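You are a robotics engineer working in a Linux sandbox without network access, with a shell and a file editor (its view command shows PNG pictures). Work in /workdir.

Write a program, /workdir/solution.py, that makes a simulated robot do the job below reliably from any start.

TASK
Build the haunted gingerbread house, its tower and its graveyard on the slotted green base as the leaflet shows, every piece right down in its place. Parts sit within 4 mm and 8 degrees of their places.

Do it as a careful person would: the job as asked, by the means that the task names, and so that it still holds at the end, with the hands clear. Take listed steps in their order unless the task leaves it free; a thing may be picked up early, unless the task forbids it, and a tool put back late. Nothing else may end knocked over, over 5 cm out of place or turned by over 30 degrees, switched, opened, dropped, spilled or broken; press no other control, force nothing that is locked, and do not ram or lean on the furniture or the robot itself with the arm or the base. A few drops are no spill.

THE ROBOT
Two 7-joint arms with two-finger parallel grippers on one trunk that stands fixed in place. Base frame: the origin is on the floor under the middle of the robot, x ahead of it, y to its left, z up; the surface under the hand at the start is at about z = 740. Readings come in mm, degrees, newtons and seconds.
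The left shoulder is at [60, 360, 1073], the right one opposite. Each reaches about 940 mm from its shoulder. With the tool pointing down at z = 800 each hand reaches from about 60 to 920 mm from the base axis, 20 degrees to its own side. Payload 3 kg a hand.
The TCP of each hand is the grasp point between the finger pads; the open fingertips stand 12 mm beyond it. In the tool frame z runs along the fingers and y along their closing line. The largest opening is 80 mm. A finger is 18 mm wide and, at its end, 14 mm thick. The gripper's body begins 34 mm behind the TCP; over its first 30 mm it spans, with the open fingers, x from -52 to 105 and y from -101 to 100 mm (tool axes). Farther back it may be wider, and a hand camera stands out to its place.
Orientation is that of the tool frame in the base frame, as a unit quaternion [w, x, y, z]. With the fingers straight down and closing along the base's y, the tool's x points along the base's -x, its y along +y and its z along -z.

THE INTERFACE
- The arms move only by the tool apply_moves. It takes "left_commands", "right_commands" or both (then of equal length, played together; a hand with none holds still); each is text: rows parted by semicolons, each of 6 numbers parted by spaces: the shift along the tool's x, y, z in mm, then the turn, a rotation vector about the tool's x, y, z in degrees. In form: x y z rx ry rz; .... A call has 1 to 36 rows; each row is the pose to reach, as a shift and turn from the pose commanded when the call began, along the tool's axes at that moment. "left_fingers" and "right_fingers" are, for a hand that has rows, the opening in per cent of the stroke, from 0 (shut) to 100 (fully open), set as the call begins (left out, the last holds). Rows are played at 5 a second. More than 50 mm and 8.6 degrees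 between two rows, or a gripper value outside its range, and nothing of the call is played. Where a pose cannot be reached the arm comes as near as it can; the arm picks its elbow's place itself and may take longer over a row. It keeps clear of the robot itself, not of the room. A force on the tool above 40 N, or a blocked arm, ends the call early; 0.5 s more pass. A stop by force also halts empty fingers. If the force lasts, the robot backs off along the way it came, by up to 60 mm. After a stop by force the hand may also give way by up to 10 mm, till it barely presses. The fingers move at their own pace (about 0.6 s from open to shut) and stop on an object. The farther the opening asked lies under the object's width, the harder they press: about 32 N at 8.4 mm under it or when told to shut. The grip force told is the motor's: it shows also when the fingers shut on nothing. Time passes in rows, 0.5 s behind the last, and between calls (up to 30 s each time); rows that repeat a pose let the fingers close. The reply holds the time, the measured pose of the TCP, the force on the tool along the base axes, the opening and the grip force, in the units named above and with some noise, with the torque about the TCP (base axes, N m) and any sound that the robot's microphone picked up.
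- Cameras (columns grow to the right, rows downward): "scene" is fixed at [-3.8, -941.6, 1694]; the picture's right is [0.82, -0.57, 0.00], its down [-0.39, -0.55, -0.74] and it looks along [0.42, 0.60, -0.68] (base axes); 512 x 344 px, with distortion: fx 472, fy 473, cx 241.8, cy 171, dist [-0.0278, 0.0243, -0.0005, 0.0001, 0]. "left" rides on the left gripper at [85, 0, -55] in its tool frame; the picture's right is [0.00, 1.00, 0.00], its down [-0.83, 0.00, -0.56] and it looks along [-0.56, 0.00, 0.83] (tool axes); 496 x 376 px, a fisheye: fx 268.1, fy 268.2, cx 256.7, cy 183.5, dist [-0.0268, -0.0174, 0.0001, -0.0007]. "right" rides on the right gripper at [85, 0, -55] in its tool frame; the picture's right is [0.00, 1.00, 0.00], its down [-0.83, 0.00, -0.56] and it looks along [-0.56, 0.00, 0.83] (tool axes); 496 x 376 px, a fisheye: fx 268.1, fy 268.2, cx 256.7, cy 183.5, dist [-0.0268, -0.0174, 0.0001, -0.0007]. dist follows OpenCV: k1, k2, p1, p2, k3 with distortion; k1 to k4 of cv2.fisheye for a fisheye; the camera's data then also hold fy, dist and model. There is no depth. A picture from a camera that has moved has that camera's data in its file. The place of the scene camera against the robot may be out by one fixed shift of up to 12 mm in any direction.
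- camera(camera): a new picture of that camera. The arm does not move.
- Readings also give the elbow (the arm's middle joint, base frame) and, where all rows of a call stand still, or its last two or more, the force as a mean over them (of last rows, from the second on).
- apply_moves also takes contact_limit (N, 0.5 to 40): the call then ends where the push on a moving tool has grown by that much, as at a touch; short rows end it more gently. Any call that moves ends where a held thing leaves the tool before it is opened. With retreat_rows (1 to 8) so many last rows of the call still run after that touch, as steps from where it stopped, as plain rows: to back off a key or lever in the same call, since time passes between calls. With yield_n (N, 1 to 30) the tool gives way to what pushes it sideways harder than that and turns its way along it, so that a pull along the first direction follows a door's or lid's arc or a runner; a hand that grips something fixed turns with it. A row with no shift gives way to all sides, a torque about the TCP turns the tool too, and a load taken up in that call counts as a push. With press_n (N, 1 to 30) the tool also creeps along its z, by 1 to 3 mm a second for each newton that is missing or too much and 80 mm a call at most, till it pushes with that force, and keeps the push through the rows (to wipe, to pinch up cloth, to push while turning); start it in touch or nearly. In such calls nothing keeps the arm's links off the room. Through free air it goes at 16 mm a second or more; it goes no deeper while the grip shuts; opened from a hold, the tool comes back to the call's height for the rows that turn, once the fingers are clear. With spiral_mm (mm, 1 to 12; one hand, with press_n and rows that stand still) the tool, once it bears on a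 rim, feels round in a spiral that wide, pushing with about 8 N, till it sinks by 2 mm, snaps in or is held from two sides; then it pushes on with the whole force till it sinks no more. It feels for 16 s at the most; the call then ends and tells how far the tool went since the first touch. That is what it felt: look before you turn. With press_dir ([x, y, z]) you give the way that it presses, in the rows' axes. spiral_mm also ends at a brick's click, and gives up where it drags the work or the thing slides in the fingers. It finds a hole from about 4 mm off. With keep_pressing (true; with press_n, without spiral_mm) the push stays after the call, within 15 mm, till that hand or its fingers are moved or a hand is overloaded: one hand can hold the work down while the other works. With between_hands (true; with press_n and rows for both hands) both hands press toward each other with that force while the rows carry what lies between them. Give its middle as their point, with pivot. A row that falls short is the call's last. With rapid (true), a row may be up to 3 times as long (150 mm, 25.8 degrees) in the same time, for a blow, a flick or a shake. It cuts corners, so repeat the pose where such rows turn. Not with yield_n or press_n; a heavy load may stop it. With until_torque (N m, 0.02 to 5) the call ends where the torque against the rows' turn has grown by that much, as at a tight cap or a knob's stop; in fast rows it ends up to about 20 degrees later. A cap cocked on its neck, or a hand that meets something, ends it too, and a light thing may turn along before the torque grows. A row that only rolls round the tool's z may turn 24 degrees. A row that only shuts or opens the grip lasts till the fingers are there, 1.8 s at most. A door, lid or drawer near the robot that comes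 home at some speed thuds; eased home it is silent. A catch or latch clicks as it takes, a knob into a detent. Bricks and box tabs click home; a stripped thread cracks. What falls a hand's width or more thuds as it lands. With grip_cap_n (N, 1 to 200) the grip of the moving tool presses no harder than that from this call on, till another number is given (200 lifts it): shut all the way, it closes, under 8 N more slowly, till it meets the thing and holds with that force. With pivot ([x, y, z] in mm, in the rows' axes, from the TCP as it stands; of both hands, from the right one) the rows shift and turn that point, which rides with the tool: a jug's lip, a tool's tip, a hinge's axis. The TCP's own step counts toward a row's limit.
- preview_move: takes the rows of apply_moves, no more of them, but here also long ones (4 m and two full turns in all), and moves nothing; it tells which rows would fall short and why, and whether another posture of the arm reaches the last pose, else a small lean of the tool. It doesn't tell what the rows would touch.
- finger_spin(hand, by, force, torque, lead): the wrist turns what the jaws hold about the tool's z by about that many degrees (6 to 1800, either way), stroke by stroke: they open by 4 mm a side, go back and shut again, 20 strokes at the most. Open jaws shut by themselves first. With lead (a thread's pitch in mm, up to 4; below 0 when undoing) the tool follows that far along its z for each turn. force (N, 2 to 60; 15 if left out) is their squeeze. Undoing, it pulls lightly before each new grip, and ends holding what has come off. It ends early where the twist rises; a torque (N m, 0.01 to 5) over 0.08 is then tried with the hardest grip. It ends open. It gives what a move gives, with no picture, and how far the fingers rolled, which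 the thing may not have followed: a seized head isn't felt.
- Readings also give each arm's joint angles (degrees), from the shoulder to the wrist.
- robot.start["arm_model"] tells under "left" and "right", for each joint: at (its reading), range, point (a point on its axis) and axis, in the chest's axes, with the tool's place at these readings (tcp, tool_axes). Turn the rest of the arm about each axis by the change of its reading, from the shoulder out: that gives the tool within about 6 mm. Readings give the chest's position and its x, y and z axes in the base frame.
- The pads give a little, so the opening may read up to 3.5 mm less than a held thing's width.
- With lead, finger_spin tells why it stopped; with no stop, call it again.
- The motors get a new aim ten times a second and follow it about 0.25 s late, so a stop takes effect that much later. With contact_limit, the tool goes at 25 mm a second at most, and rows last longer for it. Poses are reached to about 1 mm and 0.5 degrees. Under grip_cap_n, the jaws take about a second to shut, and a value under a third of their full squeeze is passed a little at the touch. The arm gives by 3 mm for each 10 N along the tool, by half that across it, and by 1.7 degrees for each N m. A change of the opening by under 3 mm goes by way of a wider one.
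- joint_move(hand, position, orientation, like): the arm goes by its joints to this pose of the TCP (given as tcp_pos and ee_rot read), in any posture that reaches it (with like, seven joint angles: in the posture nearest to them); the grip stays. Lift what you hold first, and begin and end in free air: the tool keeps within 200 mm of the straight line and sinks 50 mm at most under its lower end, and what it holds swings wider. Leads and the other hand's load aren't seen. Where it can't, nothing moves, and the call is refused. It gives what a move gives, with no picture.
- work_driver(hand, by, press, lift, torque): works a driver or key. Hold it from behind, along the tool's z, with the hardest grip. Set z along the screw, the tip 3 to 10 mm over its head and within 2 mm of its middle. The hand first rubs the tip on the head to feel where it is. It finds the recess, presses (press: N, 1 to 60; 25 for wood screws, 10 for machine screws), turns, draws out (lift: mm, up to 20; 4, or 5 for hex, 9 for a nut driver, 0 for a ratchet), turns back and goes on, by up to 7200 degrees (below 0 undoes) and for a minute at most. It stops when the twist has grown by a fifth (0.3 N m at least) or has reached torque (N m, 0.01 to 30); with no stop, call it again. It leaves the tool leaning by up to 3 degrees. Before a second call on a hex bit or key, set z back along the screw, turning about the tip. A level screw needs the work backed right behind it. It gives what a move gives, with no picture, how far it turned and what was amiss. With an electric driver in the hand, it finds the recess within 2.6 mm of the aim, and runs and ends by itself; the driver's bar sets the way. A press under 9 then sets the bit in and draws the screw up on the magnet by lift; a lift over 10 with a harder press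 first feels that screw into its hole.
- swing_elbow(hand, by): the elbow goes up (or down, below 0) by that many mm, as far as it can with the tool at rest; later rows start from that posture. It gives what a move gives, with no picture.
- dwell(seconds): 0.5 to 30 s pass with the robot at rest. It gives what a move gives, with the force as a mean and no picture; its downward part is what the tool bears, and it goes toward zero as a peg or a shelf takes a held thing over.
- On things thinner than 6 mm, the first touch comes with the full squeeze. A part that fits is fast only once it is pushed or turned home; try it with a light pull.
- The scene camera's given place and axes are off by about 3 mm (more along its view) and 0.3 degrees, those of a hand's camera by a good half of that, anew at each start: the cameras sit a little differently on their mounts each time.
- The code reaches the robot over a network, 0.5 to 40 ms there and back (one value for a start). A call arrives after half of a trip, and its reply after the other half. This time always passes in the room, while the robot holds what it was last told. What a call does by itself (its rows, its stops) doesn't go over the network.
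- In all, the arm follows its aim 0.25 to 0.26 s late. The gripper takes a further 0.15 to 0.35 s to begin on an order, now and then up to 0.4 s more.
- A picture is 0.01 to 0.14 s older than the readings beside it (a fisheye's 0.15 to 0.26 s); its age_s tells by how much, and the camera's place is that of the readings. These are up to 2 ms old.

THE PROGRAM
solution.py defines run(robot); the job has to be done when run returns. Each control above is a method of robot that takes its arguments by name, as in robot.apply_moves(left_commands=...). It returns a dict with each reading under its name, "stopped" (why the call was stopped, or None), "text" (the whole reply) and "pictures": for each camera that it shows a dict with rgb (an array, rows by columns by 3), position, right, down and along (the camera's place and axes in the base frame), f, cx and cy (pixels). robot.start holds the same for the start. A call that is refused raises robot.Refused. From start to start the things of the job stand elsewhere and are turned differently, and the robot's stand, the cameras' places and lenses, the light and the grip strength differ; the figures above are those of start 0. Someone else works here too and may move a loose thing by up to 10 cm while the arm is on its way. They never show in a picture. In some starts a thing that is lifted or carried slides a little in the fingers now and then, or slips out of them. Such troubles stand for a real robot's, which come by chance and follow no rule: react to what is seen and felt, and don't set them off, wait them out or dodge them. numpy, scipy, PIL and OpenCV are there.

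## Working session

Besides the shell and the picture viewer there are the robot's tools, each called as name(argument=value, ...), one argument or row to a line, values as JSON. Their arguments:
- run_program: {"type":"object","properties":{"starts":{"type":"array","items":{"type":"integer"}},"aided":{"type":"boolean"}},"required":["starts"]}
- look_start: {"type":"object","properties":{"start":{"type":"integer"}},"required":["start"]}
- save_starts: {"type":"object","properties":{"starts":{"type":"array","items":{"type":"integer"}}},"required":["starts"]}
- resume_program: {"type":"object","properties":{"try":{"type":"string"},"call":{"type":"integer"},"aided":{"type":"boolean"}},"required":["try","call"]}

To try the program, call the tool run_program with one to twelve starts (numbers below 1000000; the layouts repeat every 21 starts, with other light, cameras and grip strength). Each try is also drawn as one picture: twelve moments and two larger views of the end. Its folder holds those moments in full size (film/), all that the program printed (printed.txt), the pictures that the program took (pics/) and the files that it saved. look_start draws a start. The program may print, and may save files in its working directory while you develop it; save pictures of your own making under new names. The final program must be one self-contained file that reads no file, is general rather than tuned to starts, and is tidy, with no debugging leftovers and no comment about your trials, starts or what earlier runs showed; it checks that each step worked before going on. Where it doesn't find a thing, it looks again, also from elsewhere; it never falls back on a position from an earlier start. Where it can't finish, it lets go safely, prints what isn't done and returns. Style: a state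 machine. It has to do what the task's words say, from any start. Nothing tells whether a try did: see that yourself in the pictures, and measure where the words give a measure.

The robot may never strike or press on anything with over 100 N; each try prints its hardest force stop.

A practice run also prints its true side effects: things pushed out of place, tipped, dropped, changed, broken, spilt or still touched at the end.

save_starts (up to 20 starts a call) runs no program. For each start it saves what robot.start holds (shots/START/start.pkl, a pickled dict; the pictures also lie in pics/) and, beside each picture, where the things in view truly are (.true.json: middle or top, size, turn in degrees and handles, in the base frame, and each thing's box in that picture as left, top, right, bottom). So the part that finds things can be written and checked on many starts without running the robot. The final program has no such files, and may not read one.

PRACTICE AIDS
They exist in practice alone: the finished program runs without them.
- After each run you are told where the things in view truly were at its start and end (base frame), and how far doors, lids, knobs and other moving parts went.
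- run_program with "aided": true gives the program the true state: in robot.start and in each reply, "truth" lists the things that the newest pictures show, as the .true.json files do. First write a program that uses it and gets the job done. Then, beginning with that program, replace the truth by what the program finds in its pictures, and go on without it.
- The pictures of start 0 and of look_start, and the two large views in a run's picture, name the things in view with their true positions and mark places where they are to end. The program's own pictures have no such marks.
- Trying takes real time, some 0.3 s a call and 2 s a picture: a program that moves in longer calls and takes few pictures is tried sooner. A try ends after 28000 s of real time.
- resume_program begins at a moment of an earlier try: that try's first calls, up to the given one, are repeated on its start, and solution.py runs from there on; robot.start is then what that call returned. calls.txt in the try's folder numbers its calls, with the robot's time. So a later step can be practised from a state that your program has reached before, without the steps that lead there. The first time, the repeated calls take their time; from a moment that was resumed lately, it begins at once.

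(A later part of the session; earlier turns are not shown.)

run_program(
  starts=[65,68,69,70],
)

```text
start 65: the program ran to its end; ended at 819 s after 453 calls; force stops 0; side effects: none; picture: runs/015_start65/film.png
truly, at the start (base frame, mm): slotted garden base middle [630.0, -42.0, 760.0], turned -90.0 degrees; door gable middle [640.0, 173.0, 813.0], turned -90.0 degrees; window gable middle [730.0, 173.0, 813.0], turned -90.0 degrees; side wall middle [585.0, 173.0, 789.0], turned -90.0 degrees; side wall middle [640.0, 278.0, 789.0], turned -90.0 degrees; biscuit tree middle [730.0, 278.0, 805.0], turned -90.0 degrees; fence middle [530.0, 173.0, 775.0], turned -90.0 degrees; fence middle [585.0, 278.0, 775.0], turned -90.0 degrees; gravestone middle [518.0, -237.0, 778.0], turned -90.0 degrees; gravestone middle [518.0, -295.0, 778.0], turned -90.0 degrees; gravestone middle [518.0, -353.0, 778.0], turned -90.0 degrees; chocolate roof middle [790.0, -348.0, 788.0], turned -97.0 degrees; chimney middle [779.0, -211.0, 769.0], turned -140.0 degrees; wide tower drum middle [479.0, -64.0, 783.0], turned 141.0 degrees; slim tower drum middle [720.0, -498.0, 756.0], turned -165.0 degrees; spire middle [767.0, -115.0, 781.0], turned 62.0 degrees
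truly, at the end (base frame, mm): slotted garden base middle [630.0, -42.0, 760.0], turned -90.0 degrees; door gable middle [625.0, -18.0, 817.0], turned -90.0 degrees; window gable middle [695.0, -17.0, 817.0], turned -90.0 degrees; side wall middle [660.0, 25.0, 793.0], turned 0.0 degrees; side wall middle [660.0, -59.0, 793.0], turned -180.0 degrees; biscuit tree middle [730.0, 278.0, 805.0], turned -90.0 degrees; fence middle [530.0, 173.0, 775.0], turned -90.0 degrees; fence middle [585.0, 278.0, 775.0], turned -90.0 degrees; gravestone middle [518.0, -237.0, 778.0], turned -90.0 degrees; gravestone middle [518.0, -295.0, 778.0], turned -90.0 degrees; gravestone middle [518.0, -353.0, 778.0], turned -90.0 degrees; chocolate roof middle [790.0, -348.0, 788.0], turned -97.0 degrees; chimney middle [779.0, -211.0, 769.0], turned -140.0 degrees; wide tower drum middle [479.0, -64.0, 783.0], turned 140.0 degrees; slim tower drum middle [720.0, -498.0, 756.0], turned -165.0 degrees; spire middle [767.0, -115.0, 781.0], turned 62.0 degrees
s c376 p87 cpu0.6] plan roof right cost 0.0 w22 lean 1 -> base roof step 4
    confirm roof True [-0.0, 0.0, 0.0, -0.0, -0.0, -0.0] e0.21 n601 
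[694s c379 p88 cpu0.2] pick
    search roof True [-0.4, 0.6, -0.5, 1.0, 0.3, -0.3] e0.16 n727 
    search roof True [0.3, -0.5, 0.5, -1.0, -0.4, 0.4] e0.18 n1260 
[710s c388 p91 cpu2.6] find
[710s c388 p91 cpu0.6] plan roof right cost 0.0 w22 lean 1 -> base roof step 4
    confirm roof True [0.0, 0.0, 0.0, -0.0, 0.0, -0.0] e0.13 n600 
[713s c391 p92 cpu0.2] pick
    search roof True [0.1, 0.5, -0.8, 1.1, 0.1, -0.4] e0.16 n696 
    search roof True [0.0, -0.5, 0.5, -0.9, -0.2, 0.4] e0.19 n1264 
[728s c400 p95 cpu2.5] find
[728s c400 p95 cpu0.6] plan roof right cost 0.0 w22 lean 1 -> base roof step 4
    confirm roof True [0.0, -0.0, 0.0, -0.0, -0.0, 0.0] e0.23 n602 
[731s c403 p96 cpu0.2] pick
    search roof True [-0.3, 0.3, -0.3, 0.7, 0.3, -0.1] e0.16 n694 
    search roof True [0.3, -0.3, 0.5, -0.8, -0.1, 0.1] e0.18 n1260 
[746s c412 p99 cpu2.7] find
[746s c412 p99 cpu0.6] plan roof right cost 0.0 w22 lean 1 -> base roof step 4
    confirm roof True [0.0, -0.0, -0.0, -0.0, -0.0, -0.0] e0.19 n602 
[750s c415 p100 cpu0.2] pick
    search roof True [-0.4, 0.6, -0.7, 1.1, 0.2, -0.3] e0.15 n719 
    search roof True [0.3, -0.6, 0.6, -1.1, -0.3, 0.2] e0.17 n1263 
[765s c424 p103 cpu2.7] find
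[765s c424 p103 cpu0.6] plan roof right cost 0.0 w22 lean 1 -> base roof step 4
    confirm roof True [0.0, 0.0, 0.0, 0.0, -0.0, 0.0] e0.21 n599 
[768s c427 p104 cpu0.2] pick
    search roof True [-5.5, 1.5, 0.0, -0.5, -1.3, -3.6] e0.19 n730 
    search roof True [5.8, -1.1, -0.1, 0.5, 1.3, 3.6] e0.17 n1259 
    search roof True [-1.5, -1.0, 1.3, -0.0, -3.2, 0.1] e0.14 n1926 
[790s c439 p108 cpu3.7] find
[790s c439 p108 cpu0.6] plan roof right cost 0.0 w22 lean 2 -> base roof step 4
    confirm roof True [0.0, -0.0, 0.0, 0.0, 0.0, 0.0] e0.16 n600 
[795s c442 p109 cpu0.2] pick
    search roof True [1.9, 1.6, -1.9, 1.0, 3.5, -0.4] e0.16 n712 
    search roof True [-0.2, -0.6, 0.8, -1.0, 0.0, 0.3] e0.13 n1302 
[812s c451 p112 cpu2.6] find
[819s c453 p112 cpu0.4] finish
not done: step 4, roof
not done: step 5, wide drum
not done: step 5, slim drum
not done: step 6, spire
not done: step 6, chimney
not done: step 7, pumpkin
not done: step 7, ghost
not done: step 7, tree
not done: step 8, gravestone
not done: step 8, gravestone
not done: step 8, gravestone
not done: step 9, fence
not done: step 9, fence
real 1171 s, cpu 108 s, mem 334 MB

start 68: the program ran to its end; ended at 836 s after 531 calls; force stops 0; side effects: none; picture: runs/015_start68/film.png
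truly, at the start (base frame, mm): slotted garden base middle [630.0, 58.0, 760.0], turned -90.0 degrees; door gable middle [640.0, 273.0, 813.0], turned -90.0 degrees; window gable middle [730.0, 273.0, 813.0], turned -90.0 degrees; side wall middle [585.0, 273.0, 789.0], turned -90.0 degrees; side wall middle [640.0, 378.0, 789.0], turned -90.0 degrees; biscuit tree middle [730.0, 378.0, 805.0], turned -90.0 degrees; fence middle [530.0, 273.0, 775.0], turned -90.0 degrees; fence middle [585.0, 378.0, 775.0], turned -90.0 degrees; gravestone middle [518.0, -137.0, 778.0], turned -90.0 degrees; gravestone middle [518.0, -195.0, 778.0], turned -90.0 degrees; gravestone middle [518.0, -253.0, 778.0], turned -90.0 degrees; chocolate roof middle [757.0, -186.0, 783.0], turned 180.0 degrees; chimney middle [513.0, -354.0, 757.0], turned -50.0 degrees; wide tower drum middle [496.0, 41.0, 783.0], turned -131.0 degrees; slim tower drum middle [763.0, 34.0, 777.0], turned 13.0 degrees; spire middle [692.0, -358.0, 767.0], turned -51.0 degrees
truly, at the end (base frame, mm): slotted garden base middle [631.0, 59.0, 760.0], turned -91.0 degrees; door gable middle [627.0, 84.0, 817.0], turned -91.0 degrees; window gable middle [696.0, 83.0, 817.0], turned -91.0 degrees; side wall middle [660.0, 42.0, 793.0], turned 179.0 degrees; biscuit tree middle [730.0, 378.0, 805.0], turned -90.0 degrees; fence middle [530.0, 273.0, 775.0], turned -90.0 degrees; fence middle [585.0, 378.0, 775.0], turned -90.0 degrees; gravestone middle [518.0, -137.0, 778.0], turned -90.0 degrees; gravestone middle [518.0, -195.0, 778.0], turned -90.0 degrees; gravestone middle [518.0, -253.0, 778.0], turned -90.0 degrees; chocolate roof middle [661.0, 84.0, 858.0], turned -91.0 degrees; chimney middle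 [660.0, 84.0, 903.0], turned 179.0 degrees; wide tower drum middle [671.0, -14.0, 790.0], turned 0.0 degrees; slim tower drum middle [672.0, -13.0, 836.0], turned -91.0 degrees; spire middle [671.0, -13.0, 880.0], turned 75.0 degrees; meringue ghost middle [631.0, -137.0, 780.0], turned -1.0 degrees
 stopped in row 8 (left hand): the force on the tool changed by as much F [-0.2, -0.4, 0.6] []
      stop: stopped in row 1 (left hand): it sank and bears again, or is held from F [0.6, -0.2, 0.8] [[-1.1, 1.4, 0.2]]
[764s c482 p91 cpu0.0] insert
insert: the ghost stopped 4 mm short
[765s c483 p91 cpu0.0] recover
    drift [[-1.0, -0.4, 0.1, -0.0, -0.0, -0.1], [1.5, -0.6, -0.7, -0.1, 0.0, 0.0]]
    follow_ground bench True [-0.2, -0.0, 0.0, 0.0, -0.0, 0.0] e0.76 n1544 
    measure_load ghost True [0.0, 0.1, -2.7, 0.7, -0.9, 0.1] e0.68 n284 faced
[769s c488 p93 cpu1.1] carry
      stop: stopped in row 7 (left hand): the force on the tool changed by as much F [0.5, 0.4, 0.3] []
    release [0.4, 0.1, 1.7, -0.0, -0.1, -0.1] F [0.5, 0.4, 0.3] gap 25.2 lean 33
[778s c496 p93 cpu0.0] insert
    drift [[-1.1, -0.4, -0.0, 0.0, -0.0, -0.1], [1.5, -0.6, -0.6, -0.1, 0.0, 0.0]]
    follow_ground bench True [-0.2, -0.0, 0.0, 0.0, -0.0, -0.0] e0.83 n2105 
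    measure_seat ghost True [0.3, 0.1, -1.1, 0.5, -0.2, 21.9] e0.70 n286 faced
[780s c499 p95 cpu0.3] check
[780s c499 p95 cpu1.8] plan ghost left cost 1.3 w26 lean 30 -> base ghost step 7
    confirm ghost True [-0.6, 0.0, 0.0, 0.1, -0.1, -0.1] e0.66 n166 faced
[790s c507 p96 cpu0.3] pick
    drift [[-0.5, -0.1, 0.2, -0.0, -0.0, -0.0]]
    follow_ground bench True [0.1, 0.0, 0.0, 0.0, 0.0, -0.0] e0.88 n619 
    measure_load ghost True [0.5, -1.2, 2.2, 0.5, 0.7, -0.0] e0.82 n153 faced
[793s c510 p97 cpu1.2] carry
      stop: stopped in row 8 (left hand): the force on the tool changed by as much F [-0.5, -0.3, -0.3] []
      stop: stopped in row 1 (left hand): it sank and bears again, or is held from F [-1.5, -0.5, 1.0] [[1.0, 1.0, 0.0]]
[813s c518 p97 cpu0.0] insert
insert: the ghost stopped 3 mm short
[814s c519 p97 cpu0.0] recover
    drift [[-0.9, -0.4, 0.2, -0.1, -0.0, -0.0], [1.6, 0.4, -0.4, -0.0, 0.1, 0.0]]
    follow_ground bench True [-0.2, -0.0, 0.0, 0.0, -0.0, -0.0] e0.73 n1224 
    measure_load ghost True [0.6, 0.2, -1.1, 0.2, -1.8, 0.1] e0.63 n280 faced
[818s c524 p99 cpu1.1] carry
      stop: stopped in row 6 (left hand): the force on the tool changed by as much F [0.7, 0.1, -0.4] []
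    release [1.3, -0.5, 21.3, -0.2, -1.7, 0.1] F [0.7, 0.1, -0.4] gap 23.7 lean 31
[836s c531 p99 cpu0.2] finish
not done: step 7, ghost
not done: step 7, tree
not done: step 8, gravestone
not done: step 8, gravestone
not done: step 8, gravestone
not done: step 9, fence
not done: step 9, fence
real 1223 s, cpu 99 s, mem 327 MB

start 69: the program ran to its end; ended at 503 s after 326 calls; force stops 0; side effects: none; picture: runs/015_start69/film.png
truly, at the start (base frame, mm): slotted garden base middle [630.0, 108.0, 760.0], turned -90.0 degrees; door gable middle [640.0, 323.0, 813.0], turned -90.0 degrees; window gable middle [730.0, 323.0, 813.0], turned -90.0 degrees; side wall middle [585.0, 323.0, 789.0], turned -90.0 degrees; side wall middle [640.0, 428.0, 789.0], turned -90.0 degrees; biscuit tree middle [730.0, 428.0, 805.0], turned -90.0 degrees; fence middle [530.0, 323.0, 775.0], turned -90.0 degrees; fence middle [585.0, 428.0, 775.0], turned -90.0 degrees; gravestone middle [518.0, -87.0, 778.0], turned -90.0 degrees; gravestone middle [518.0, -145.0, 778.0], turned -90.0 degrees; gravestone middle [518.0, -203.0, 778.0], turned -90.0 degrees; chocolate roof middle [805.0, -215.0, 787.0], turned -118.0 degrees; chimney middle [769.0, -46.0, 769.0], turned -112.0 degrees; wide tower drum middle [497.0, -12.0, 783.0], turned 30.0 degrees; slim tower drum middle [764.0, 12.0, 777.0], turned -56.0 degrees; spire middle [692.0, -144.0, 779.0], turned 136.0 degrees
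truly, at the end (base frame, mm): slotted garden base middle [629.0, 108.0, 760.0], turned -90.0 degrees; door gable middle [730.0, 323.0, 813.0], turned -90.0 degrees; window gable middle [694.0, 133.0, 817.0], turned -89.0 degrees; side wall middle [660.0, 175.0, 793.0], turned 0.0 degrees; side wall middle [660.0, 92.0, 793.0], turned -180.0 degrees; biscuit tree middle [730.0, 428.0, 805.0], turned -90.0 degrees; fence middle [530.0, 323.0, 775.0], turned -90.0 degrees; fence middle [585.0, 428.0, 775.0], turned -90.0 degrees; gravestone middle [518.0, -87.0, 778.0], turned -90.0 degrees; gravestone middle [518.0, -145.0, 778.0], turned -90.0 degrees; gravestone middle [518.0, -203.0, 778.0], turned -90.0 degrees; chocolate roof middle [805.0, -215.0, 787.0], turned -118.0 degrees; chimney middle [769.0, -46.0, 769.0], turned -112.0 degrees; wide tower drum middle [497.0, -12.0, 783.0], turned 30.0 degrees; slim tower drum middle [764.0, 12.0, 777.0], turned -56.0 degrees; spire middle [692.0, -144.0, 779.0], turned 136.0 degrees
] carry
    release [0.6, 0.6, -0.1, 0.1, -0.2, -0.0] F [-1.0, -1.1, 3.0] gap 6.4 lean 4
[452s c277 p58 cpu0.0] insert
    drift [[0.0, -0.3, -0.4, -0.1, -0.0, -0.1], [-1.5, 0.4, -2.5, -0.1, -0.1, -0.0]]
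    follow_ground bench True [-0.2, 0.3, -0.0, 0.0, 0.0, 0.0] e0.92 n1597 
    measure_seat door gable True [-1.8, 0.1, 0.5, -0.3, -0.1, 0.1] e0.98 n351 
[453s c280 p60 cpu0.2] check
[453s c280 p60 cpu0.8] plan door gable left cost 0.0 w7 lean 0 -> base door gable step 3
    confirm door gable True [0.0, 0.8, 0.0, 0.3, -0.1, 0.6] e0.98 n407 
[463s c289 p61 cpu0.2] pick
    drift [[0.2, -0.2, -0.1, -0.1, -0.1, -0.1]]
    follow_ground bench True [0.1, -0.0, 0.0, 0.0, 0.0, -0.0] e0.88 n882 
    measure_load door gable True [-0.2, 0.2, 0.1, -0.7, 0.3, -0.8] e0.95 n493 
[465s c292 p62 cpu1.0] carry
    release [0.8, -0.4, -0.0, -0.1, -0.2, 0.2] F [-0.9, -0.5, 3.6] gap 6.5 lean 1
[475s c300 p62 cpu0.0] insert
    drift [[0.0, -0.4, -0.4, -0.0, 0.0, -0.0], [-1.4, 0.5, -2.3, -0.1, -0.1, 0.0]]
    follow_ground bench True [-0.2, 0.2, -0.0, 0.0, 0.0, 0.0] e0.90 n1569 
    measure_seat door gable True [-0.4, 0.3, 0.7, -0.2, -0.1, 0.6] e0.98 n359 
[476s c303 p64 cpu0.2] check
[476s c303 p64 cpu0.8] plan door gable left cost 0.0 w7 lean 0 -> base door gable step 3
    confirm door gable True [0.3, 0.4, 0.0, -0.1, 0.0, 1.0] e0.99 n409 
[485s c311 p65 cpu0.2] pick
    drift [[0.2, -0.4, -0.2, -0.0, -0.0, -0.0]]
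    follow_ground bench True [0.1, -0.0, 0.0, 0.0, 0.0, -0.0] e0.91 n878 
    measure_load door gable True [0.4, 0.4, -0.0, -0.6, 0.0, -0.6] e0.96 n491 
[487s c314 p66 cpu1.0] carry
    release [-0.7, -0.5, -0.4, 0.1, -0.1, -0.1] F [-0.3, 0.2, 4.7] gap 6.6 lean 0
[497s c322 p66 cpu0.0] insert
    drift [[0.2, -0.5, -0.6, -0.0, -0.0, -0.0], [-1.3, 0.6, -2.3, -0.1, -0.1, -0.0]]
    follow_ground bench True [-0.1, 0.2, -0.0, 0.0, 0.0, 0.0] e0.91 n1562 
    measure_seat door gable True [-0.3, 0.1, 0.2, -0.5, 0.3, 0.2] e0.98 n352 
[498s c325 p68 cpu0.3] check
[498s c325 p68 cpu0.9] plan door gable left cost 0.0 w7 lean 0 -> base door gable step 3
[502s c326 p68 cpu0.1] finish
not done: step 3, door gable
not done: step 4, roof
not done: step 5, wide drum
not done: step 5, slim drum
not done: step 6, spire
not done: step 6, chimney
not done: step 7, pumpkin
not done: step 7, ghost
not done: step 7, tree
not done: step 8, gravestone
not done: step 8, gravestone
not done: step 8, gravestone
not done: step 9, fence
not done: step 9, fence
real 775 s, cpu 67 s, mem 345 MB

start 70: the program ran to its end; ended at 607 s after 344 calls; force stops 1, the hardest at 40 N; side effects: none; picture: runs/015_start70/film.png
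truly, at the start (base frame, mm): slotted garden base middle [630.0, 58.0, 760.0], turned -90.0 degrees; door gable middle [640.0, 273.0, 813.0], turned -90.0 degrees; window gable middle [730.0, 273.0, 813.0], turned -90.0 degrees; side wall middle [585.0, 273.0, 789.0], turned -90.0 degrees; side wall middle [640.0, 378.0, 789.0], turned -90.0 degrees; biscuit tree middle [730.0, 378.0, 805.0], turned -90.0 degrees; fence middle [530.0, 273.0, 775.0], turned -90.0 degrees; fence middle [585.0, 378.0, 775.0], turned -90.0 degrees; gravestone middle [518.0, -137.0, 778.0], turned -90.0 degrees; gravestone middle [518.0, -195.0, 778.0], turned -90.0 degrees; gravestone middle [518.0, -253.0, 778.0], turned -90.0 degrees; chocolate roof middle [786.0, -127.0, 788.0], turned -95.0 degrees; chimney middle [473.0, -89.0, 769.0], turned 151.0 degrees; wide tower drum middle [499.0, -331.0, 783.0], turned -47.0 degrees; slim tower drum middle [696.0, -273.0, 777.0], turned -176.0 degrees; spire middle [790.0, -278.0, 781.0], turned 33.0 degrees
truly, at the end (base frame, mm): slotted garden base middle [630.0, 58.0, 760.0], turned -90.0 degrees; door gable middle [640.0, 273.0, 813.0], turned -90.0 degrees; window gable middle [723.0, 273.0, 813.0], turned -90.0 degrees; side wall middle [659.0, 125.0, 793.0], turned 0.0 degrees; side wall middle [660.0, 42.0, 793.0], turned 179.0 degrees; biscuit tree middle [730.0, 378.0, 805.0], turned -90.0 degrees; fence middle [530.0, 273.0, 775.0], turned -90.0 degrees; fence middle [585.0, 378.0, 775.0], turned -90.0 degrees; gravestone middle [518.0, -137.0, 778.0], turned -90.0 degrees; gravestone middle [518.0, -195.0, 778.0], turned -90.0 degrees; gravestone middle [518.0, -253.0, 778.0], turned -90.0 degrees; chocolate roof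 middle [786.0, -127.0, 788.0], turned -95.0 degrees; chimney middle [473.0, -89.0, 769.0], turned 151.0 degrees; wide tower drum middle [499.0, -331.0, 783.0], turned -47.0 degrees; slim tower drum middle [696.0, -273.0, 777.0], turned -176.0 degrees; spire middle [790.0, -278.0, 781.0], turned 33.0 degrees
lan window gable left cost 0.0 w7 lean 1 -> base window gable step 2
    confirm window gable True [0.0, -0.0, 0.0, 0.0, 0.0, 0.0] e0.25 n357 
[487s c278 p76 cpu0.2] pick
    search window gable True [-0.5, -1.6, 0.2, -0.5, 0.9, 3.1] e0.36 n122 
    search window gable True [0.6, 1.3, -0.1, 0.5, -0.7, -2.9] e0.50 n732 
[506s c288 p79 cpu2.8] find
[506s c288 p79 cpu0.8] plan window gable left cost 0.0 w7 lean 1 -> base window gable step 2
    confirm window gable True [0.0, 0.0, 0.0, -0.0, -0.0, -0.0] e0.23 n362 
[510s c291 p80 cpu0.2] pick
    search window gable True [-0.3, -1.2, 0.1, -0.5, 0.7, 2.8] e0.35 n121 
    search window gable True [0.1, 1.4, -0.3, 0.6, -0.8, -3.4] e0.52 n731 
[529s c301 p83 cpu2.8] find
[529s c301 p83 cpu0.8] plan window gable left cost 0.0 w7 lean 1 -> base window gable step 2
    confirm window gable True [0.0, 0.0, 0.0, 0.0, 0.0, 0.0] e0.28 n444 
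[534s c304 p84 cpu0.2] pick
    search window gable True [0.2, -1.5, 0.3, -0.6, 0.7, 3.4] e0.37 n122 
    search window gable True [0.1, 1.4, -0.2, 0.6, -0.9, -3.3] e0.51 n732 
[552s c314 p87 cpu2.8] find
[552s c314 p87 cpu0.8] plan window gable left cost 0.0 w7 lean 1 -> base window gable step 2
    confirm window gable True [0.0, 0.0, 0.0, 0.0, 0.0, -0.0] e0.35 n441 
[557s c317 p88 cpu0.2] pick
    search window gable True [-0.2, -1.4, 0.3, -0.6, 0.9, 3.4] e0.30 n229 
    search window gable True [0.2, 1.5, -0.2, 0.6, -0.8, -3.4] e0.52 n731 
[575s c327 p91 cpu2.8] find
[575s c327 p91 cpu0.9] plan window gable left cost 0.0 w7 lean 1 -> base window gable step 2
    confirm window gable True [-0.0, 0.0, -0.0, 0.0, -0.0, -0.0] e0.24 n354 
[580s c330 p92 cpu0.2] pick
    search window gable True [0.0, -1.4, 0.2, -0.6, 0.8, 3.3] e0.33 n122 
    search window gable True [0.3, 1.1, -0.1, 0.5, -0.6, -2.6] e0.51 n733 
[598s c340 p95 cpu2.9] find
[598s c340 p95 cpu0.9] plan window gable left cost 0.0 w7 lean 1 -> base window gable step 2
    confirm window gable True [0.0, 0.0, 0.0, -0.0, -0.0, 0.0] e0.23 n362 
[603s c343 p96 cpu0.2] pick
[607s c344 p96 cpu0.4] finish
not done: step 2, window gable
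not done: step 3, door gable
not done: step 4, roof
not done: step 5, wide drum
not done: step 5, slim drum
not done: step 6, spire
not done: step 6, chimney
not done: step 7, pumpkin
not done: step 7, ghost
not done: step 7, tree
not done: step 8, gravestone
not done: step 8, gravestone
not done: step 8, gravestone
not done: step 9, fence
not done: step 9, fence
real 759 s, cpu 118 s, mem 331 MB
```

```bash
cd /workdir/runs; grep -n "" 015_start70/printed.txt | sed -n 1,110p | cut -c1-170
```

```text
1:    find_ground base True ([628.6, 56.8, 768.0], 0) e0.30 n2393 
2:    find_ground bench True ([628.5, 55.6, 764.5], 0) e0.14 n1199 
3:    find_ground base True [-1.9, -0.5, 0.0, 0.0, -0.0, 0.1] e0.55 n11805 
4:    find_ground bench True [-0.5, -0.2, 0.0, 0.0, -0.0, -0.1] e0.12 n7292 
5:    mounts [[2.0, 1.0, 0.5, -0.1, -0.0, -0.1], [1.3, 0.8, 2.7, 0.0, -0.0, -0.0]]
6:    find_ground leaflet True ([895.6, 97.1, 740.0], 0) e0.27 n2110 
7:    confirm window gable True [0.0, -0.1, -0.3, 0.1, -0.0, -0.8] e0.85 n1092 
8:    confirm door gable True [-0.5, -0.4, 0.1, -0.0, 0.1, 0.3] e0.76 n904 
9:    confirm side wall True [-0.4, -0.5, -0.1, 0.1, 0.1, -0.2] e0.84 n369 
10:    confirm side wall True [-0.1, 0.0, -0.1, 0.2, -0.1, -0.2] e0.64 n708 
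11:    confirm tree True [-0.2, -0.4, -0.5, -0.2, -0.1, -1.6] e0.78 n814 
12:    confirm fence True [0.0, 0.1, 0.0, 0.0, -0.0, 0.1] e0.68 n492 
13:    confirm fence True [-0.2, -0.3, 0.1, -0.0, -0.0, 0.3] e0.65 n546 
14:    confirm gravestone True [0.0, -0.0, -0.0, -0.0, -0.0, 0.0] e0.87 n289 
15:    confirm gravestone True [0.2, 0.0, -0.0, -0.0, 0.0, 0.0] e0.86 n214 
16:    confirm gravestone True [0.2, 0.0, 0.0, 0.0, 0.0, 0.2] e0.87 n169 
17:    search roof True ([786.0, -127.2, 749.6], 4) e0.16 n1520 
18:    search spire True ([789.7, -278.7, 761.5], 0) e0.38 n367 
19:    search wide drum True ([498.9, -332.4, 764.2], 0) e0.11 n245 faced
20:    search slim drum True ([695.8, -274.0, 761.5], 0) e0.13 n183 faced
21:    search chimney True ([472.8, -90.0, 761.9], 0) e0.32 n194 
22:    search pumpkin True ([703.1, -326.0, 761.5], 0) e0.25 n120 
23:    search ghost True ([471.6, 99.2, 761.9], 0) e0.29 n359 faced
24:    search roof True [-0.1, 0.3, 2.2, -3.3, 0.1, 0.7] e0.13 n1926 
25:    search spire True [0.9, -0.3, 0.0, -0.1, -0.1, 5.9] e0.30 n580 
26:    search wide drum True [0.9, -0.1, -2.7, 0.1, 0.2, 3.0] e0.78 n690 faced
27:    search slim drum True [0.5, -0.0, -0.0, 0.0, 0.0, -0.3] e0.75 n587 faced
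28:    search chimney True [0.2, -0.3, -0.2, 0.0, -0.1, -0.3] e0.18 n597 
29:    search pumpkin True [0.4, 0.2, 0.0, -0.0, -0.0, -0.8] e0.78 n339 
30:    search ghost True [-0.4, 0.1, -0.3, -0.0, -0.0, 1.2] e0.22 n273 faced
31:[104s c58 p19 cpu32.7] survey
32:[104s c58 p19 cpu1.4] plan side wall left cost 0.2 w61 lean 0 -> base side wall step 2
33:    confirm side wall True [-0.7, -1.6, -0.6, -0.4, -0.0, 1.0] e0.82 n269 
34:[134s c70 p20 cpu0.3] pick
35:    drift [[-0.1, -0.3, 0.3, 0.0, -0.1, -0.0]]
36:    follow_ground base True [0.0, 0.0, 0.0, 0.0, -0.0, 0.0] e0.97 n1875 
37:    measure_load side wall True [-0.5, -1.7, -0.5, -0.1, 0.9, -1.0] e0.91 n415 
38:[138s c73 p21 cpu1.1] carry
39:      stop: stopped in row 5 (left hand): the force on the tool changed by as much F [-0.2, -1.3, 0.3] []
40:      stop: stopped in row 1 (left hand): it sank and bears again, or is held from F [0.6, -0.5, 1.0] [[-0.4, -2.3, -9.3]]
41:    release [-0.7, -1.7, -0.9, 0.2, 0.3, -0.2] F [0.6, -0.5, 1.0] gap 60.4 lean 1
42:[151s c82 p21 cpu0.0] insert
43:    drift [[-0.3, -0.2, 0.2, 0.1, -0.0, -0.0], [0.1, 0.4, 0.3, 0.0, -0.0, 0.1]]
44:    follow_ground base True [0.0, -0.0, 0.0, 0.0, -0.0, -0.0] e0.94 n2457 
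45:    measure_seat side wall True [0.4, 0.6, -0.6, -0.1, -0.4, -0.3] e0.93 n311 
46:[152s c85 p23 cpu0.3] check
47:[152s c85 p23 cpu1.0] plan side wall left cost 2.2 w7 lean 20 -> base side wall step 2
48:    confirm side wall True [-1.2, 0.9, -0.2, 0.1, -0.1, 0.3] e0.93 n327 
49:[164s c94 p24 cpu0.4] pick
50:    drift [[-0.5, -1.1, -0.1, -0.2, -0.0, -0.0], [0.1, 0.4, -0.9, -0.0, -0.0, 0.0]]
51:    follow_ground base True [-0.0, -0.1, 0.0, 0.0, -0.0, 0.0] e0.76 n3594 
52:    measure_load side wall True [-6.2, 2.0, -1.7, -0.2, 5.0, 0.7] e0.88 n543 
53:[175s c99 p26 cpu1.8] carry
54:    release [-0.1, 0.4, 0.6, 0.1, -0.3, -0.1] F [-3.1, -0.5, 3.8] gap 6.4 lean 26
55:[185s c107 p26 cpu0.0] insert
56:    drift [[-0.6, -1.0, -0.5, -0.2, 0.0, 0.0], [0.2, 0.3, -1.0, -0.0, -0.0, 0.1]]
57:    follow_ground base True [-0.0, -0.1, -0.0, 0.0, 0.0, 0.0] e0.76 n3597 
58:    measure_seat side wall True [-0.7, -0.4, -0.8, -0.2, 0.1, -0.9] e0.84 n499 
59:[186s c110 p28 cpu0.3] check
60:[186s c110 p28 cpu1.3] plan window gable left cost 0.0 w7 lean 0 -> base window gable step 2
61:    confirm window gable True [-0.3, -0.0, -0.0, -0.4, 0.1, 0.7] e0.99 n347 
62:[198s c118 p29 cpu0.2] pick
63:pick: the window gable has left the fingers
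64:[199s c119 p29 cpu0.0] recover
65:      stop: stopped in row 1 (left hand): the held thing left the tool; the comman F [-1.4, 0.1, 1.0] []
66:[200s c120 p29 cpu0.6] find
67:find: the left arm was stopped on its way: stopped in row 1 (left hand): the held thing left the tool; the commanded pose is now the measured one
68:[201s c121 p29 cpu0.0] recover
69:    find_ground base True [0.0, -0.0, -0.0, -0.0, 0.0, 0.0] e0.88 n9560 
70:    find_ground bench True [0.2, 0.2, 0.0, -0.0, -0.0, -0.0] e0.94 n4827 
71:    mounts [[2.5, 0.6, 0.3, -0.1, -0.1, -0.1], [1.0, 0.8, 2.2, -0.0, -0.0, 0.0]]
72:    find_ground leaflet True [0.3, 1.4, 0.0, -0.0, -0.0, -0.2] e0.34 n1455 
73:    confirm roof True [-0.6, 0.2, -0.4, 0.9, 0.3, -0.4] e0.62 n1861 
74:    confirm spire True [-0.7, -0.2, -0.0, 0.0, 0.0, -3.6] e0.79 n417 
75:    confirm wide drum True [-1.1, 0.1, 0.0, -0.1, -0.0, -3.4] e0.84 n438 faced
76:    confirm slim drum True [-0.5, -0.4, 0.0, 0.0, -0.0, -0.4] e0.74 n435 faced
77:    confirm chimney True [-0.3, 0.5, 0.5, -0.0, -0.0, 0.0] e0.75 n581 
78:    confirm pumpkin True [-0.1, -0.5, 0.0, -0.0, -0.0, -6.6] e0.84 n159 
79:    confirm window gable True [0.0, 0.0, -0.0, -0.0, 0.0, 0.0] e0.27 n1244 
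80:    confirm door gable True [-0.2, -0.1, 0.1, -0.2, 0.1, -0.4] e0.78 n988 
81:    confirm tree True [-0.4, -0.1, -0.6, -0.1, 0.1, -0.7] e0.78 n986 
82:    confirm fence True [-1.0, -0.1, -0.0, 0.1, -0.1, -0.1] e0.54 n511 
83:    confirm fence True [-0.5, 0.2, -0.0, 0.1, -0.0, -0.3] e0.76 n1295 
84:    confirm gravestone True [0.0, -0.2, -0.0, -0.0, -0.1, 0.1] e0.74 n388 
85:    confirm gravestone True [0.1, -0.3, -0.1, -0.0, -0.0, 0.1] e0.71 n316 
86:    confirm gravestone True [0.4, -0.3, -0.1, 0.0, -0.0, 0.2] e0.75 n241 
87:    confirm ghost True [0.2, 0.1, 0.2, -0.0, 0.0, -2.2] e0.67 n502 faced
88:    search window gable True ([730.4, 272.7, 764.2], 0) e0.17 n357 
89:    search window gable True [-0.6, 0.1, 0.2, 0.2, -0.0, 0.2] e0.80 n1003 
90:[267s c157 p40 cpu17.2] survey
91:[267s c157 p40 cpu0.5] plan window gable left cost 0.0 w7 lean 0 -> base window gable step 2
92:      stop: stopped in row 15 (left hand): the force on the tool passed its limit  F [-5.5, -1.2, 1.7] []
93:[276s c158 p40 cpu0.1] pick
94:pick: the left arm was stopped on its way: stopped in row 15 (left hand): the force on the tool passed its limit at 40 N (the readings are from after the stop); the co
95:[277s c159 p40 cpu0.0] recover
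96:    find_ground base True [-0.1, -0.1, -0.0, -0.0, 0.0, 0.0] e0.87 n10286 
97:    find_ground bench True [0.4, 0.2, 0.0, 0.0, 0.0, -0.0] e0.10 n3834 
98:    mounts [[1.9, 1.0, 0.3, -0.1, -0.0, -0.1], [1.3, 0.8, 2.4, -0.0, -0.0, -0.0]]
99:    find_ground leaflet True [-0.1, -0.4, 0.0, -0.0, -0.0, 0.3] e0.63 n2225 
100:    confirm roof True [-0.2, -0.8, -0.2, -0.2, -0.3, 0.1] e0.60 n1933 
101:    confirm spire True [0.2, 0.3, -0.0, 0.0, 0.1, 7.2] e0.80 n419 
102:    confirm wide drum True [0.7, 0.1, 0.0, -0.1, -0.0, -1.9] e0.85 n449 faced
103:    confirm slim drum True [0.6, 0.3, 0.0, -0.0, -0.1, 0.5] e0.73 n431 faced
104:    confirm chimney True [-0.1, -0.4, 0.3, -0.1, -0.0, 0.4] e0.76 n609 
105:    confirm pumpkin True [-0.2, -0.0, -0.0, -0.0, -0.0, 0.8] e0.84 n202 
106:    confirm window gable True [0.1, -2.6, 0.2, 0.2, -0.4, 0.3] e0.36 n1040 
107:    confirm door gable True [-0.3, 0.5, -0.1, 0.5, 0.2, -0.1] e0.80 n1043 
108:    confirm tree True [0.6, -0.2, -0.2, -0.0, -0.2, -0.3] e0.83 n907 
109:    confirm fence True [-0.2, 0.0, 0.0, 0.0, -0.0, -0.2] e0.62 n567 
110:    confirm fence True [0.1, -0.0, 0.1, 0.2, -0.1, -0.2] e0.74 n1126 
```

```bash
cd /workdir/runs; sed -n 110,130p 015_start70/printed.txt | cut -c1-170; sed -n 112,122p 015_start70/calls.txt | cut -c1-400; cd ../dev; export OMP_NUM_THREADS=1; python rp.py 70 29,39,40,51,52,53
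```

```text
    confirm fence True [0.1, -0.0, 0.1, 0.2, -0.1, -0.2] e0.74 n1126 
    confirm gravestone True [0.2, -0.3, -0.1, -0.1, 0.0, -0.1] e0.83 n357 
    confirm gravestone True [-0.1, -0.3, -0.1, -0.1, -0.0, 0.1] e0.83 n281 
    confirm gravestone True [-0.1, -0.2, -0.0, -0.1, 0.0, 0.1] e0.87 n264 
    confirm ghost True [0.5, -0.0, 0.1, -0.0, 0.0, -0.8] e0.72 n711 faced
[332s c191 p50 cpu13.9] survey
[332s c191 p50 cpu0.5] plan window gable left cost 0.0 w7 lean 1 -> base window gable step 2
    confirm window gable True [0.0, 0.0, 0.0, -0.0, 0.0, -0.0] e0.26 n414 
[346s c194 p51 cpu0.2] pick
    search window gable True [4.3, 4.5, 9.4, -0.6, -0.9, -179.7] e0.14 n141 
    search window gable True [3.3, -0.3, -9.7, 0.3, -1.0, 177.3] e0.46 n733 
    search window gable True [0.2, -2.2, -0.2, 0.0, 1.1, 2.2] e0.42 n1086 
[368s c207 p55 cpu3.9] find
[368s c207 p55 cpu0.9] plan window gable left cost 0.0 w7 lean 1 -> base window gable step 2
    confirm window gable True [0.4, -1.9, -0.0, 0.4, -0.1, 0.0] e0.57 n429 
      stop: stopped in row 2 (left hand): the force on the tool changed by as much F [0.2, 0.4, 1.3] []
pick: the fingers met something at the window gable
[375s c213 p56 cpu0.2] pick
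    search window gable True [0.7, 2.8, 0.1, -0.2, -1.1, -0.1] e0.28 n139 
    search window gable True [-0.6, 0.9, -0.1, 0.3, -0.5, -2.8] e0.47 n734 
[391s c223 p59 cpu2.9] find
112 192.2 s dwell
113 192.2 s camera
114 193.1 s apply_moves
115 194.8 s apply_moves
116 195.6 s apply_moves
117 196.7 s apply_moves
118 198.0 s apply_moves
119 199.0 s dwell
120 200.4 s apply_moves
121 201.4 s dwell
122 204.8 s apply_moves
```

View /workdir/dev/a.png

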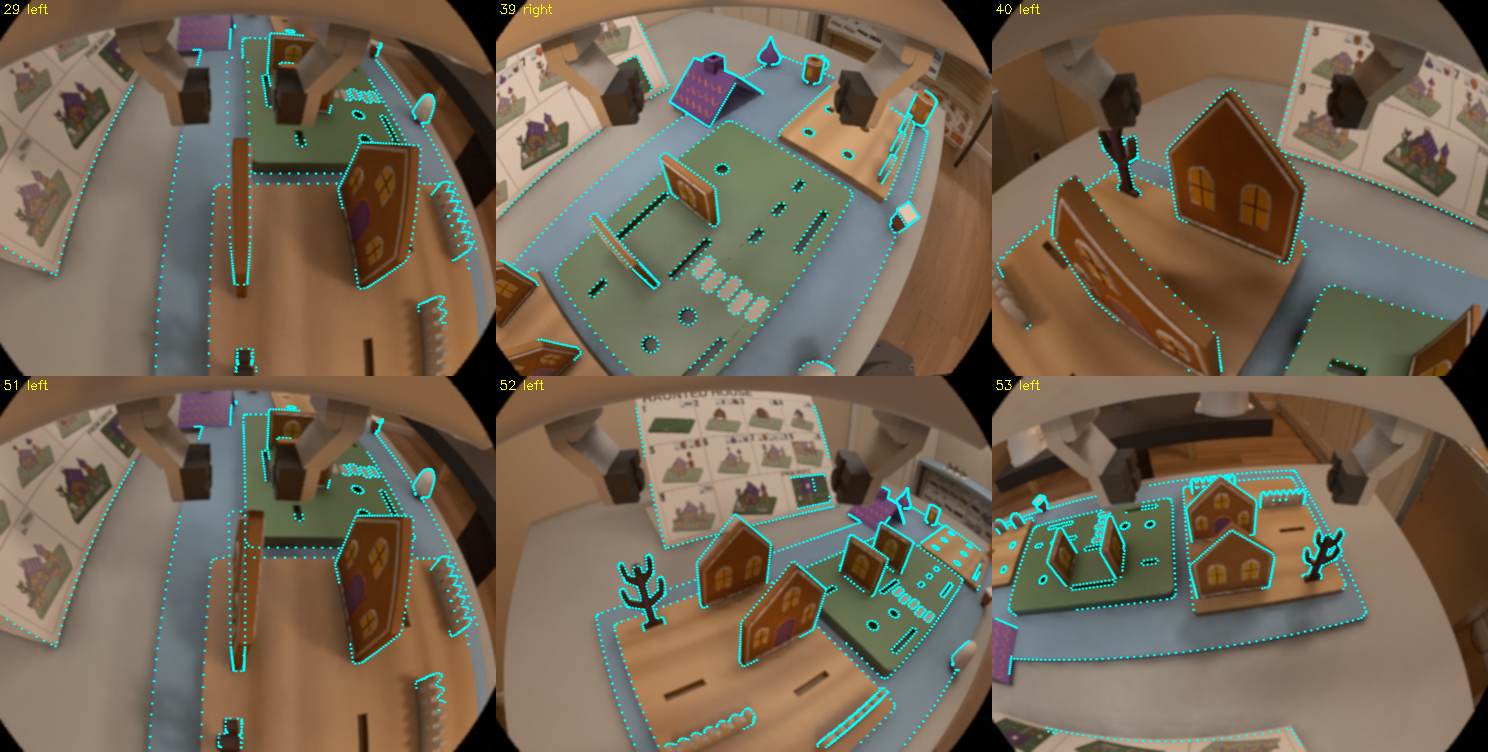

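```bash
cd /workdir/runs; sed -n 31,125p 015_start69/printed.txt | cut -c1-150
```

```text
    confirm ghost True [-0.2, 0.2, 0.0, -0.1, 0.0, -86.1] e0.66 n383 faced
[113s c61 p20 cpu34.7] survey
[113s c61 p20 cpu1.4] plan side wall left cost 0.2 w61 lean 0 -> base side wall step 2
    confirm side wall True [-0.4, -1.3, -0.7, -0.4, -0.1, 0.4] e0.90 n258 
[136s c72 p21 cpu0.3] pick
    drift [[-0.9, 0.3, 0.4, -0.0, -0.1, -0.0]]
    follow_ground base True [-0.1, 0.2, 0.0, 0.0, -0.0, -0.0] e0.98 n1802 
    measure_load side wall True [1.2, -1.0, -0.3, -0.3, -0.1, -0.4] e0.98 n419 
[141s c75 p22 cpu1.2] carry
    release [0.8, -0.6, -0.9, -0.4, 0.0, -0.1] F [-1.0, -2.5, 3.8] gap 60.1 lean 0
[151s c83 p22 cpu0.0] insert
    drift [[-0.6, 0.3, 0.6, -0.0, -0.0, -0.0], [0.2, 0.3, 0.1, 0.0, 0.0, 0.0]]
    follow_ground base True [-0.1, 0.1, 0.0, 0.0, 0.0, -0.0] e0.94 n2317 
    measure_seat side wall True [-0.2, -0.2, -0.4, 0.2, 0.0, 0.1] e0.97 n285 
[152s c86 p24 cpu0.3] check
[152s c86 p24 cpu1.1] plan side wall left cost 1.6 w7 lean 30 -> base side wall step 2
    confirm side wall True [-0.8, -0.1, -0.1, -0.4, -0.0, -0.2] e0.78 n288 
[165s c96 p25 cpu0.4] pick
    drift [[0.1, -0.4, 0.4, -0.2, 0.0, -0.1], [-0.4, 0.1, 0.2, -0.1, -0.0, 0.0]]
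    follow_ground base True [-0.0, -0.0, 0.0, 0.0, -0.0, 0.0] e0.79 n3785 
    measure_load side wall True [-3.1, 0.9, 0.8, -0.3, -0.2, 2.3] e0.83 n536 
[175s c101 p27 cpu1.8] carry
    release [0.6, 0.9, 0.8, 0.4, -0.1, 0.6] F [-0.1, 0.1, 3.5] gap 6.2 lean 30
[184s c109 p27 cpu0.0] insert
    drift [[0.3, -0.2, 0.5, -0.2, -0.0, -0.1], [-0.3, 0.2, 0.3, -0.1, -0.0, 0.0]]
    follow_ground base True [-0.1, -0.0, 0.0, 0.0, -0.0, 0.0] e0.79 n3517 
    measure_seat side wall True [-0.9, -0.3, -1.0, -0.2, -0.1, -0.7] e0.86 n501 
[185s c112 p29 cpu0.3] check
[185s c112 p29 cpu1.2] plan window gable left cost 0.0 w7 lean 0 -> base window gable step 2
    confirm window gable True [-0.4, 0.0, 0.1, -0.4, 0.0, 0.7] e0.99 n350 
[198s c121 p30 cpu0.2] pick
    drift [[-0.7, 0.5, 0.5, 0.1, 0.1, 0.0], [0.1, 0.1, 0.8, -0.1, -0.1, -0.0]]
    follow_ground base True [-0.0, 0.0, 0.0, -0.0, 0.0, 0.0] e0.97 n3006 
    measure_load window gable True [0.4, -0.4, 0.3, -0.8, -0.4, -1.2] e0.91 n762 
[204s c126 p32 cpu1.3] carry
      stop: stopped in row 3 (left hand): the force on the tool changed by as much F [0.1, 0.1, 0.0] []
      stop: stopped in row 1 (left hand): it sank and bears again, or is held from F [-0.1, -0.1, 1.0] [[-3.3, -0.5, -9.5]]
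    release [0.3, -1.6, 0.3, 0.8, -0.3, -0.4] F [-0.1, -0.1, 1.0] gap 6.6 lean 2
[219s c135 p32 cpu0.0] insert
    drift [[-0.8, 0.2, 0.5, 0.0, 0.0, -0.0], [0.1, 0.1, 0.7, -0.1, -0.1, -0.1]]
    follow_ground base True [0.0, 0.1, 0.0, -0.0, 0.0, -0.0] e0.96 n2963 
    measure_seat window gable True [-3.1, 2.5, -0.3, -0.3, 1.6, 1.2] e0.91 n610 
[220s c138 p34 cpu0.3] check
[220s c138 p34 cpu1.4] plan door gable left cost 0.0 w7 lean 0 -> base door gable step 3
    confirm door gable True [-0.1, 1.4, 0.0, 0.5, 0.1, 0.9] e0.93 n355 
[232s c148 p35 cpu0.2] pick
    drift [[-0.7, 0.1, 0.7, -0.0, 0.1, -0.1], [-0.5, 0.8, 0.6, -0.1, 0.1, 0.1]]
    follow_ground base True [-0.0, -0.0, 0.0, -0.0, -0.0, -0.0] e0.93 n2964 
    measure_load door gable True [0.1, 0.5, -0.0, -0.8, 0.6, 0.0] e0.92 n856 
[239s c153 p37 cpu1.6] carry
      stop: stopped in row 7 (left hand): the force on the tool changed by as much F [-0.5, -0.1, 1.2] []
    release [-0.0, 0.2, -0.0, -0.2, 0.1, -0.0] F [-0.5, -0.1, 1.2] gap 6.5 lean 1
[249s c161 p37 cpu0.0] insert
    drift [[-0.8, 0.4, 0.5, -0.1, 0.1, -0.0], [-0.7, 0.8, 0.6, -0.1, 0.1, 0.1]]
    follow_ground base True [-0.1, -0.0, 0.0, -0.0, -0.0, -0.0] e0.93 n2852 
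    measure_seat door gable True [2.6, -0.5, -1.7, -0.2, -0.5, -0.5] e0.84 n580 
check: the door gable does not sit right
[250s c164 p39 cpu0.2] check
[250s c164 p39 cpu1.0] plan door gable right cost 0.0 w7 lean 1 -> base door gable step 3
    confirm door gable True [-5.6, -0.1, 11.4, 0.1, 0.1, 0.8] e0.77 n412 
[259s c168 p40 cpu0.2] pick
[259s c168 p40 cpu1.0] plan door gable right cost 0.0 w7 lean 0 -> base door gable step 3
    confirm door gable True [-11.3, -0.2, 0.1, 0.1, -0.0, 0.0] e0.70 n363 
[262s c171 p41 cpu0.2] pick
[262s c171 p41 cpu1.0] plan door gable right cost 0.0 w7 lean 0 -> base door gable step 3
    confirm door gable True [2.3, 0.3, -0.0, 0.1, 0.1, -0.3] e0.71 n364 
[272s c178 p42 cpu0.2] pick
    drift [[-0.7, 0.2, 0.9, -0.1, -0.0, 0.0], [0.6, 0.2, 0.1, -0.1, 0.2, 0.1]]
    follow_ground base True [0.2, -0.2, 0.0, -0.0, -0.0, -0.0] e0.84 n2702 
    measure_load door gable True [14.7, 1.7, -2.7, 1.6, -10.5, -1.6] e0.72 n877 
[278s c183 p44 cpu1.3] carry
    drift [[-0.7, -0.4, 0.5, -0.1, -0.1, -0.0], [0.5, 0.3, -0.2, -0.1, 0.2, 0.1]]
    follow_ground base True [0.1, -0.1, 0.0, 0.0, -0.0, -0.0] e0.85 n2713 
    measure_load door gable True [-0.2, 0.3, -1.4, 0.0, 0.6, 0.1] e0.64 n921 
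[286s c188 p46 cpu1.0] carry
      stop: stopped in row 4 (right hand): the force on the tool changed by as muc F [1.6, 0.3, 0.7] []
      stop: None F [1.2, 2.2, 7.4] [[0.6, 0.9, -2.9]]
[310s c196 p46 cpu0.0] insert
insert: the door gable stopped 9 mm short
[311s c197 p46 cpu0.0] recover
    drift [[-0.4, -0.3, 0.7, -0.0, -0.1, -0.0], [0.4, 0.2, -0.1, -0.1, 0.2, 0.1]]
    follow_ground base True [0.1, -0.1, 0.0, 0.0, -0.0, -0.0] e0.88 n2676 
    measure_load door gable True [2.4, 1.5, -4.0, 0.9, 0.3, 0.2] e0.67 n840 
[315s c202 p48 cpu0.9] carry
      stop: stopped in row 6 (right hand): the force on the tool changed by as muc F [2.6, -0.2, 0.2] []
      stop: None F [2.7, 1.6, 6.9] [[0.0, 0.7, -1.6]]
[340s c210 p48 cpu0.0] insert
insert: the door gable stopped 3 mm short
[341s c211 p48 cpu0.0] recover
    drift [[-0.6, -0.3, 0.6, -0.0, -0.0, -0.1], [0.6, 0.2, 0.1, -0.0, 0.2, 0.1]]
    follow_ground base True [0.1, -0.1, 0.0, 0.0, -0.0, -0.0] e0.88 n2630 
    measure_load door gable True [-2.6, -0.5, -1.1, -0.3, 5.0, -0.2] e0.75 n857 
[345s c216 p50 cpu0.9] carry
      stop: stopped in row 6 (right hand): the force on the tool changed by as muc F [-0.1, 0.3, 1.1] []
      stop: None F [1.1, 4.1, 8.1] [[0.9, -0.7, -0.3]]
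```

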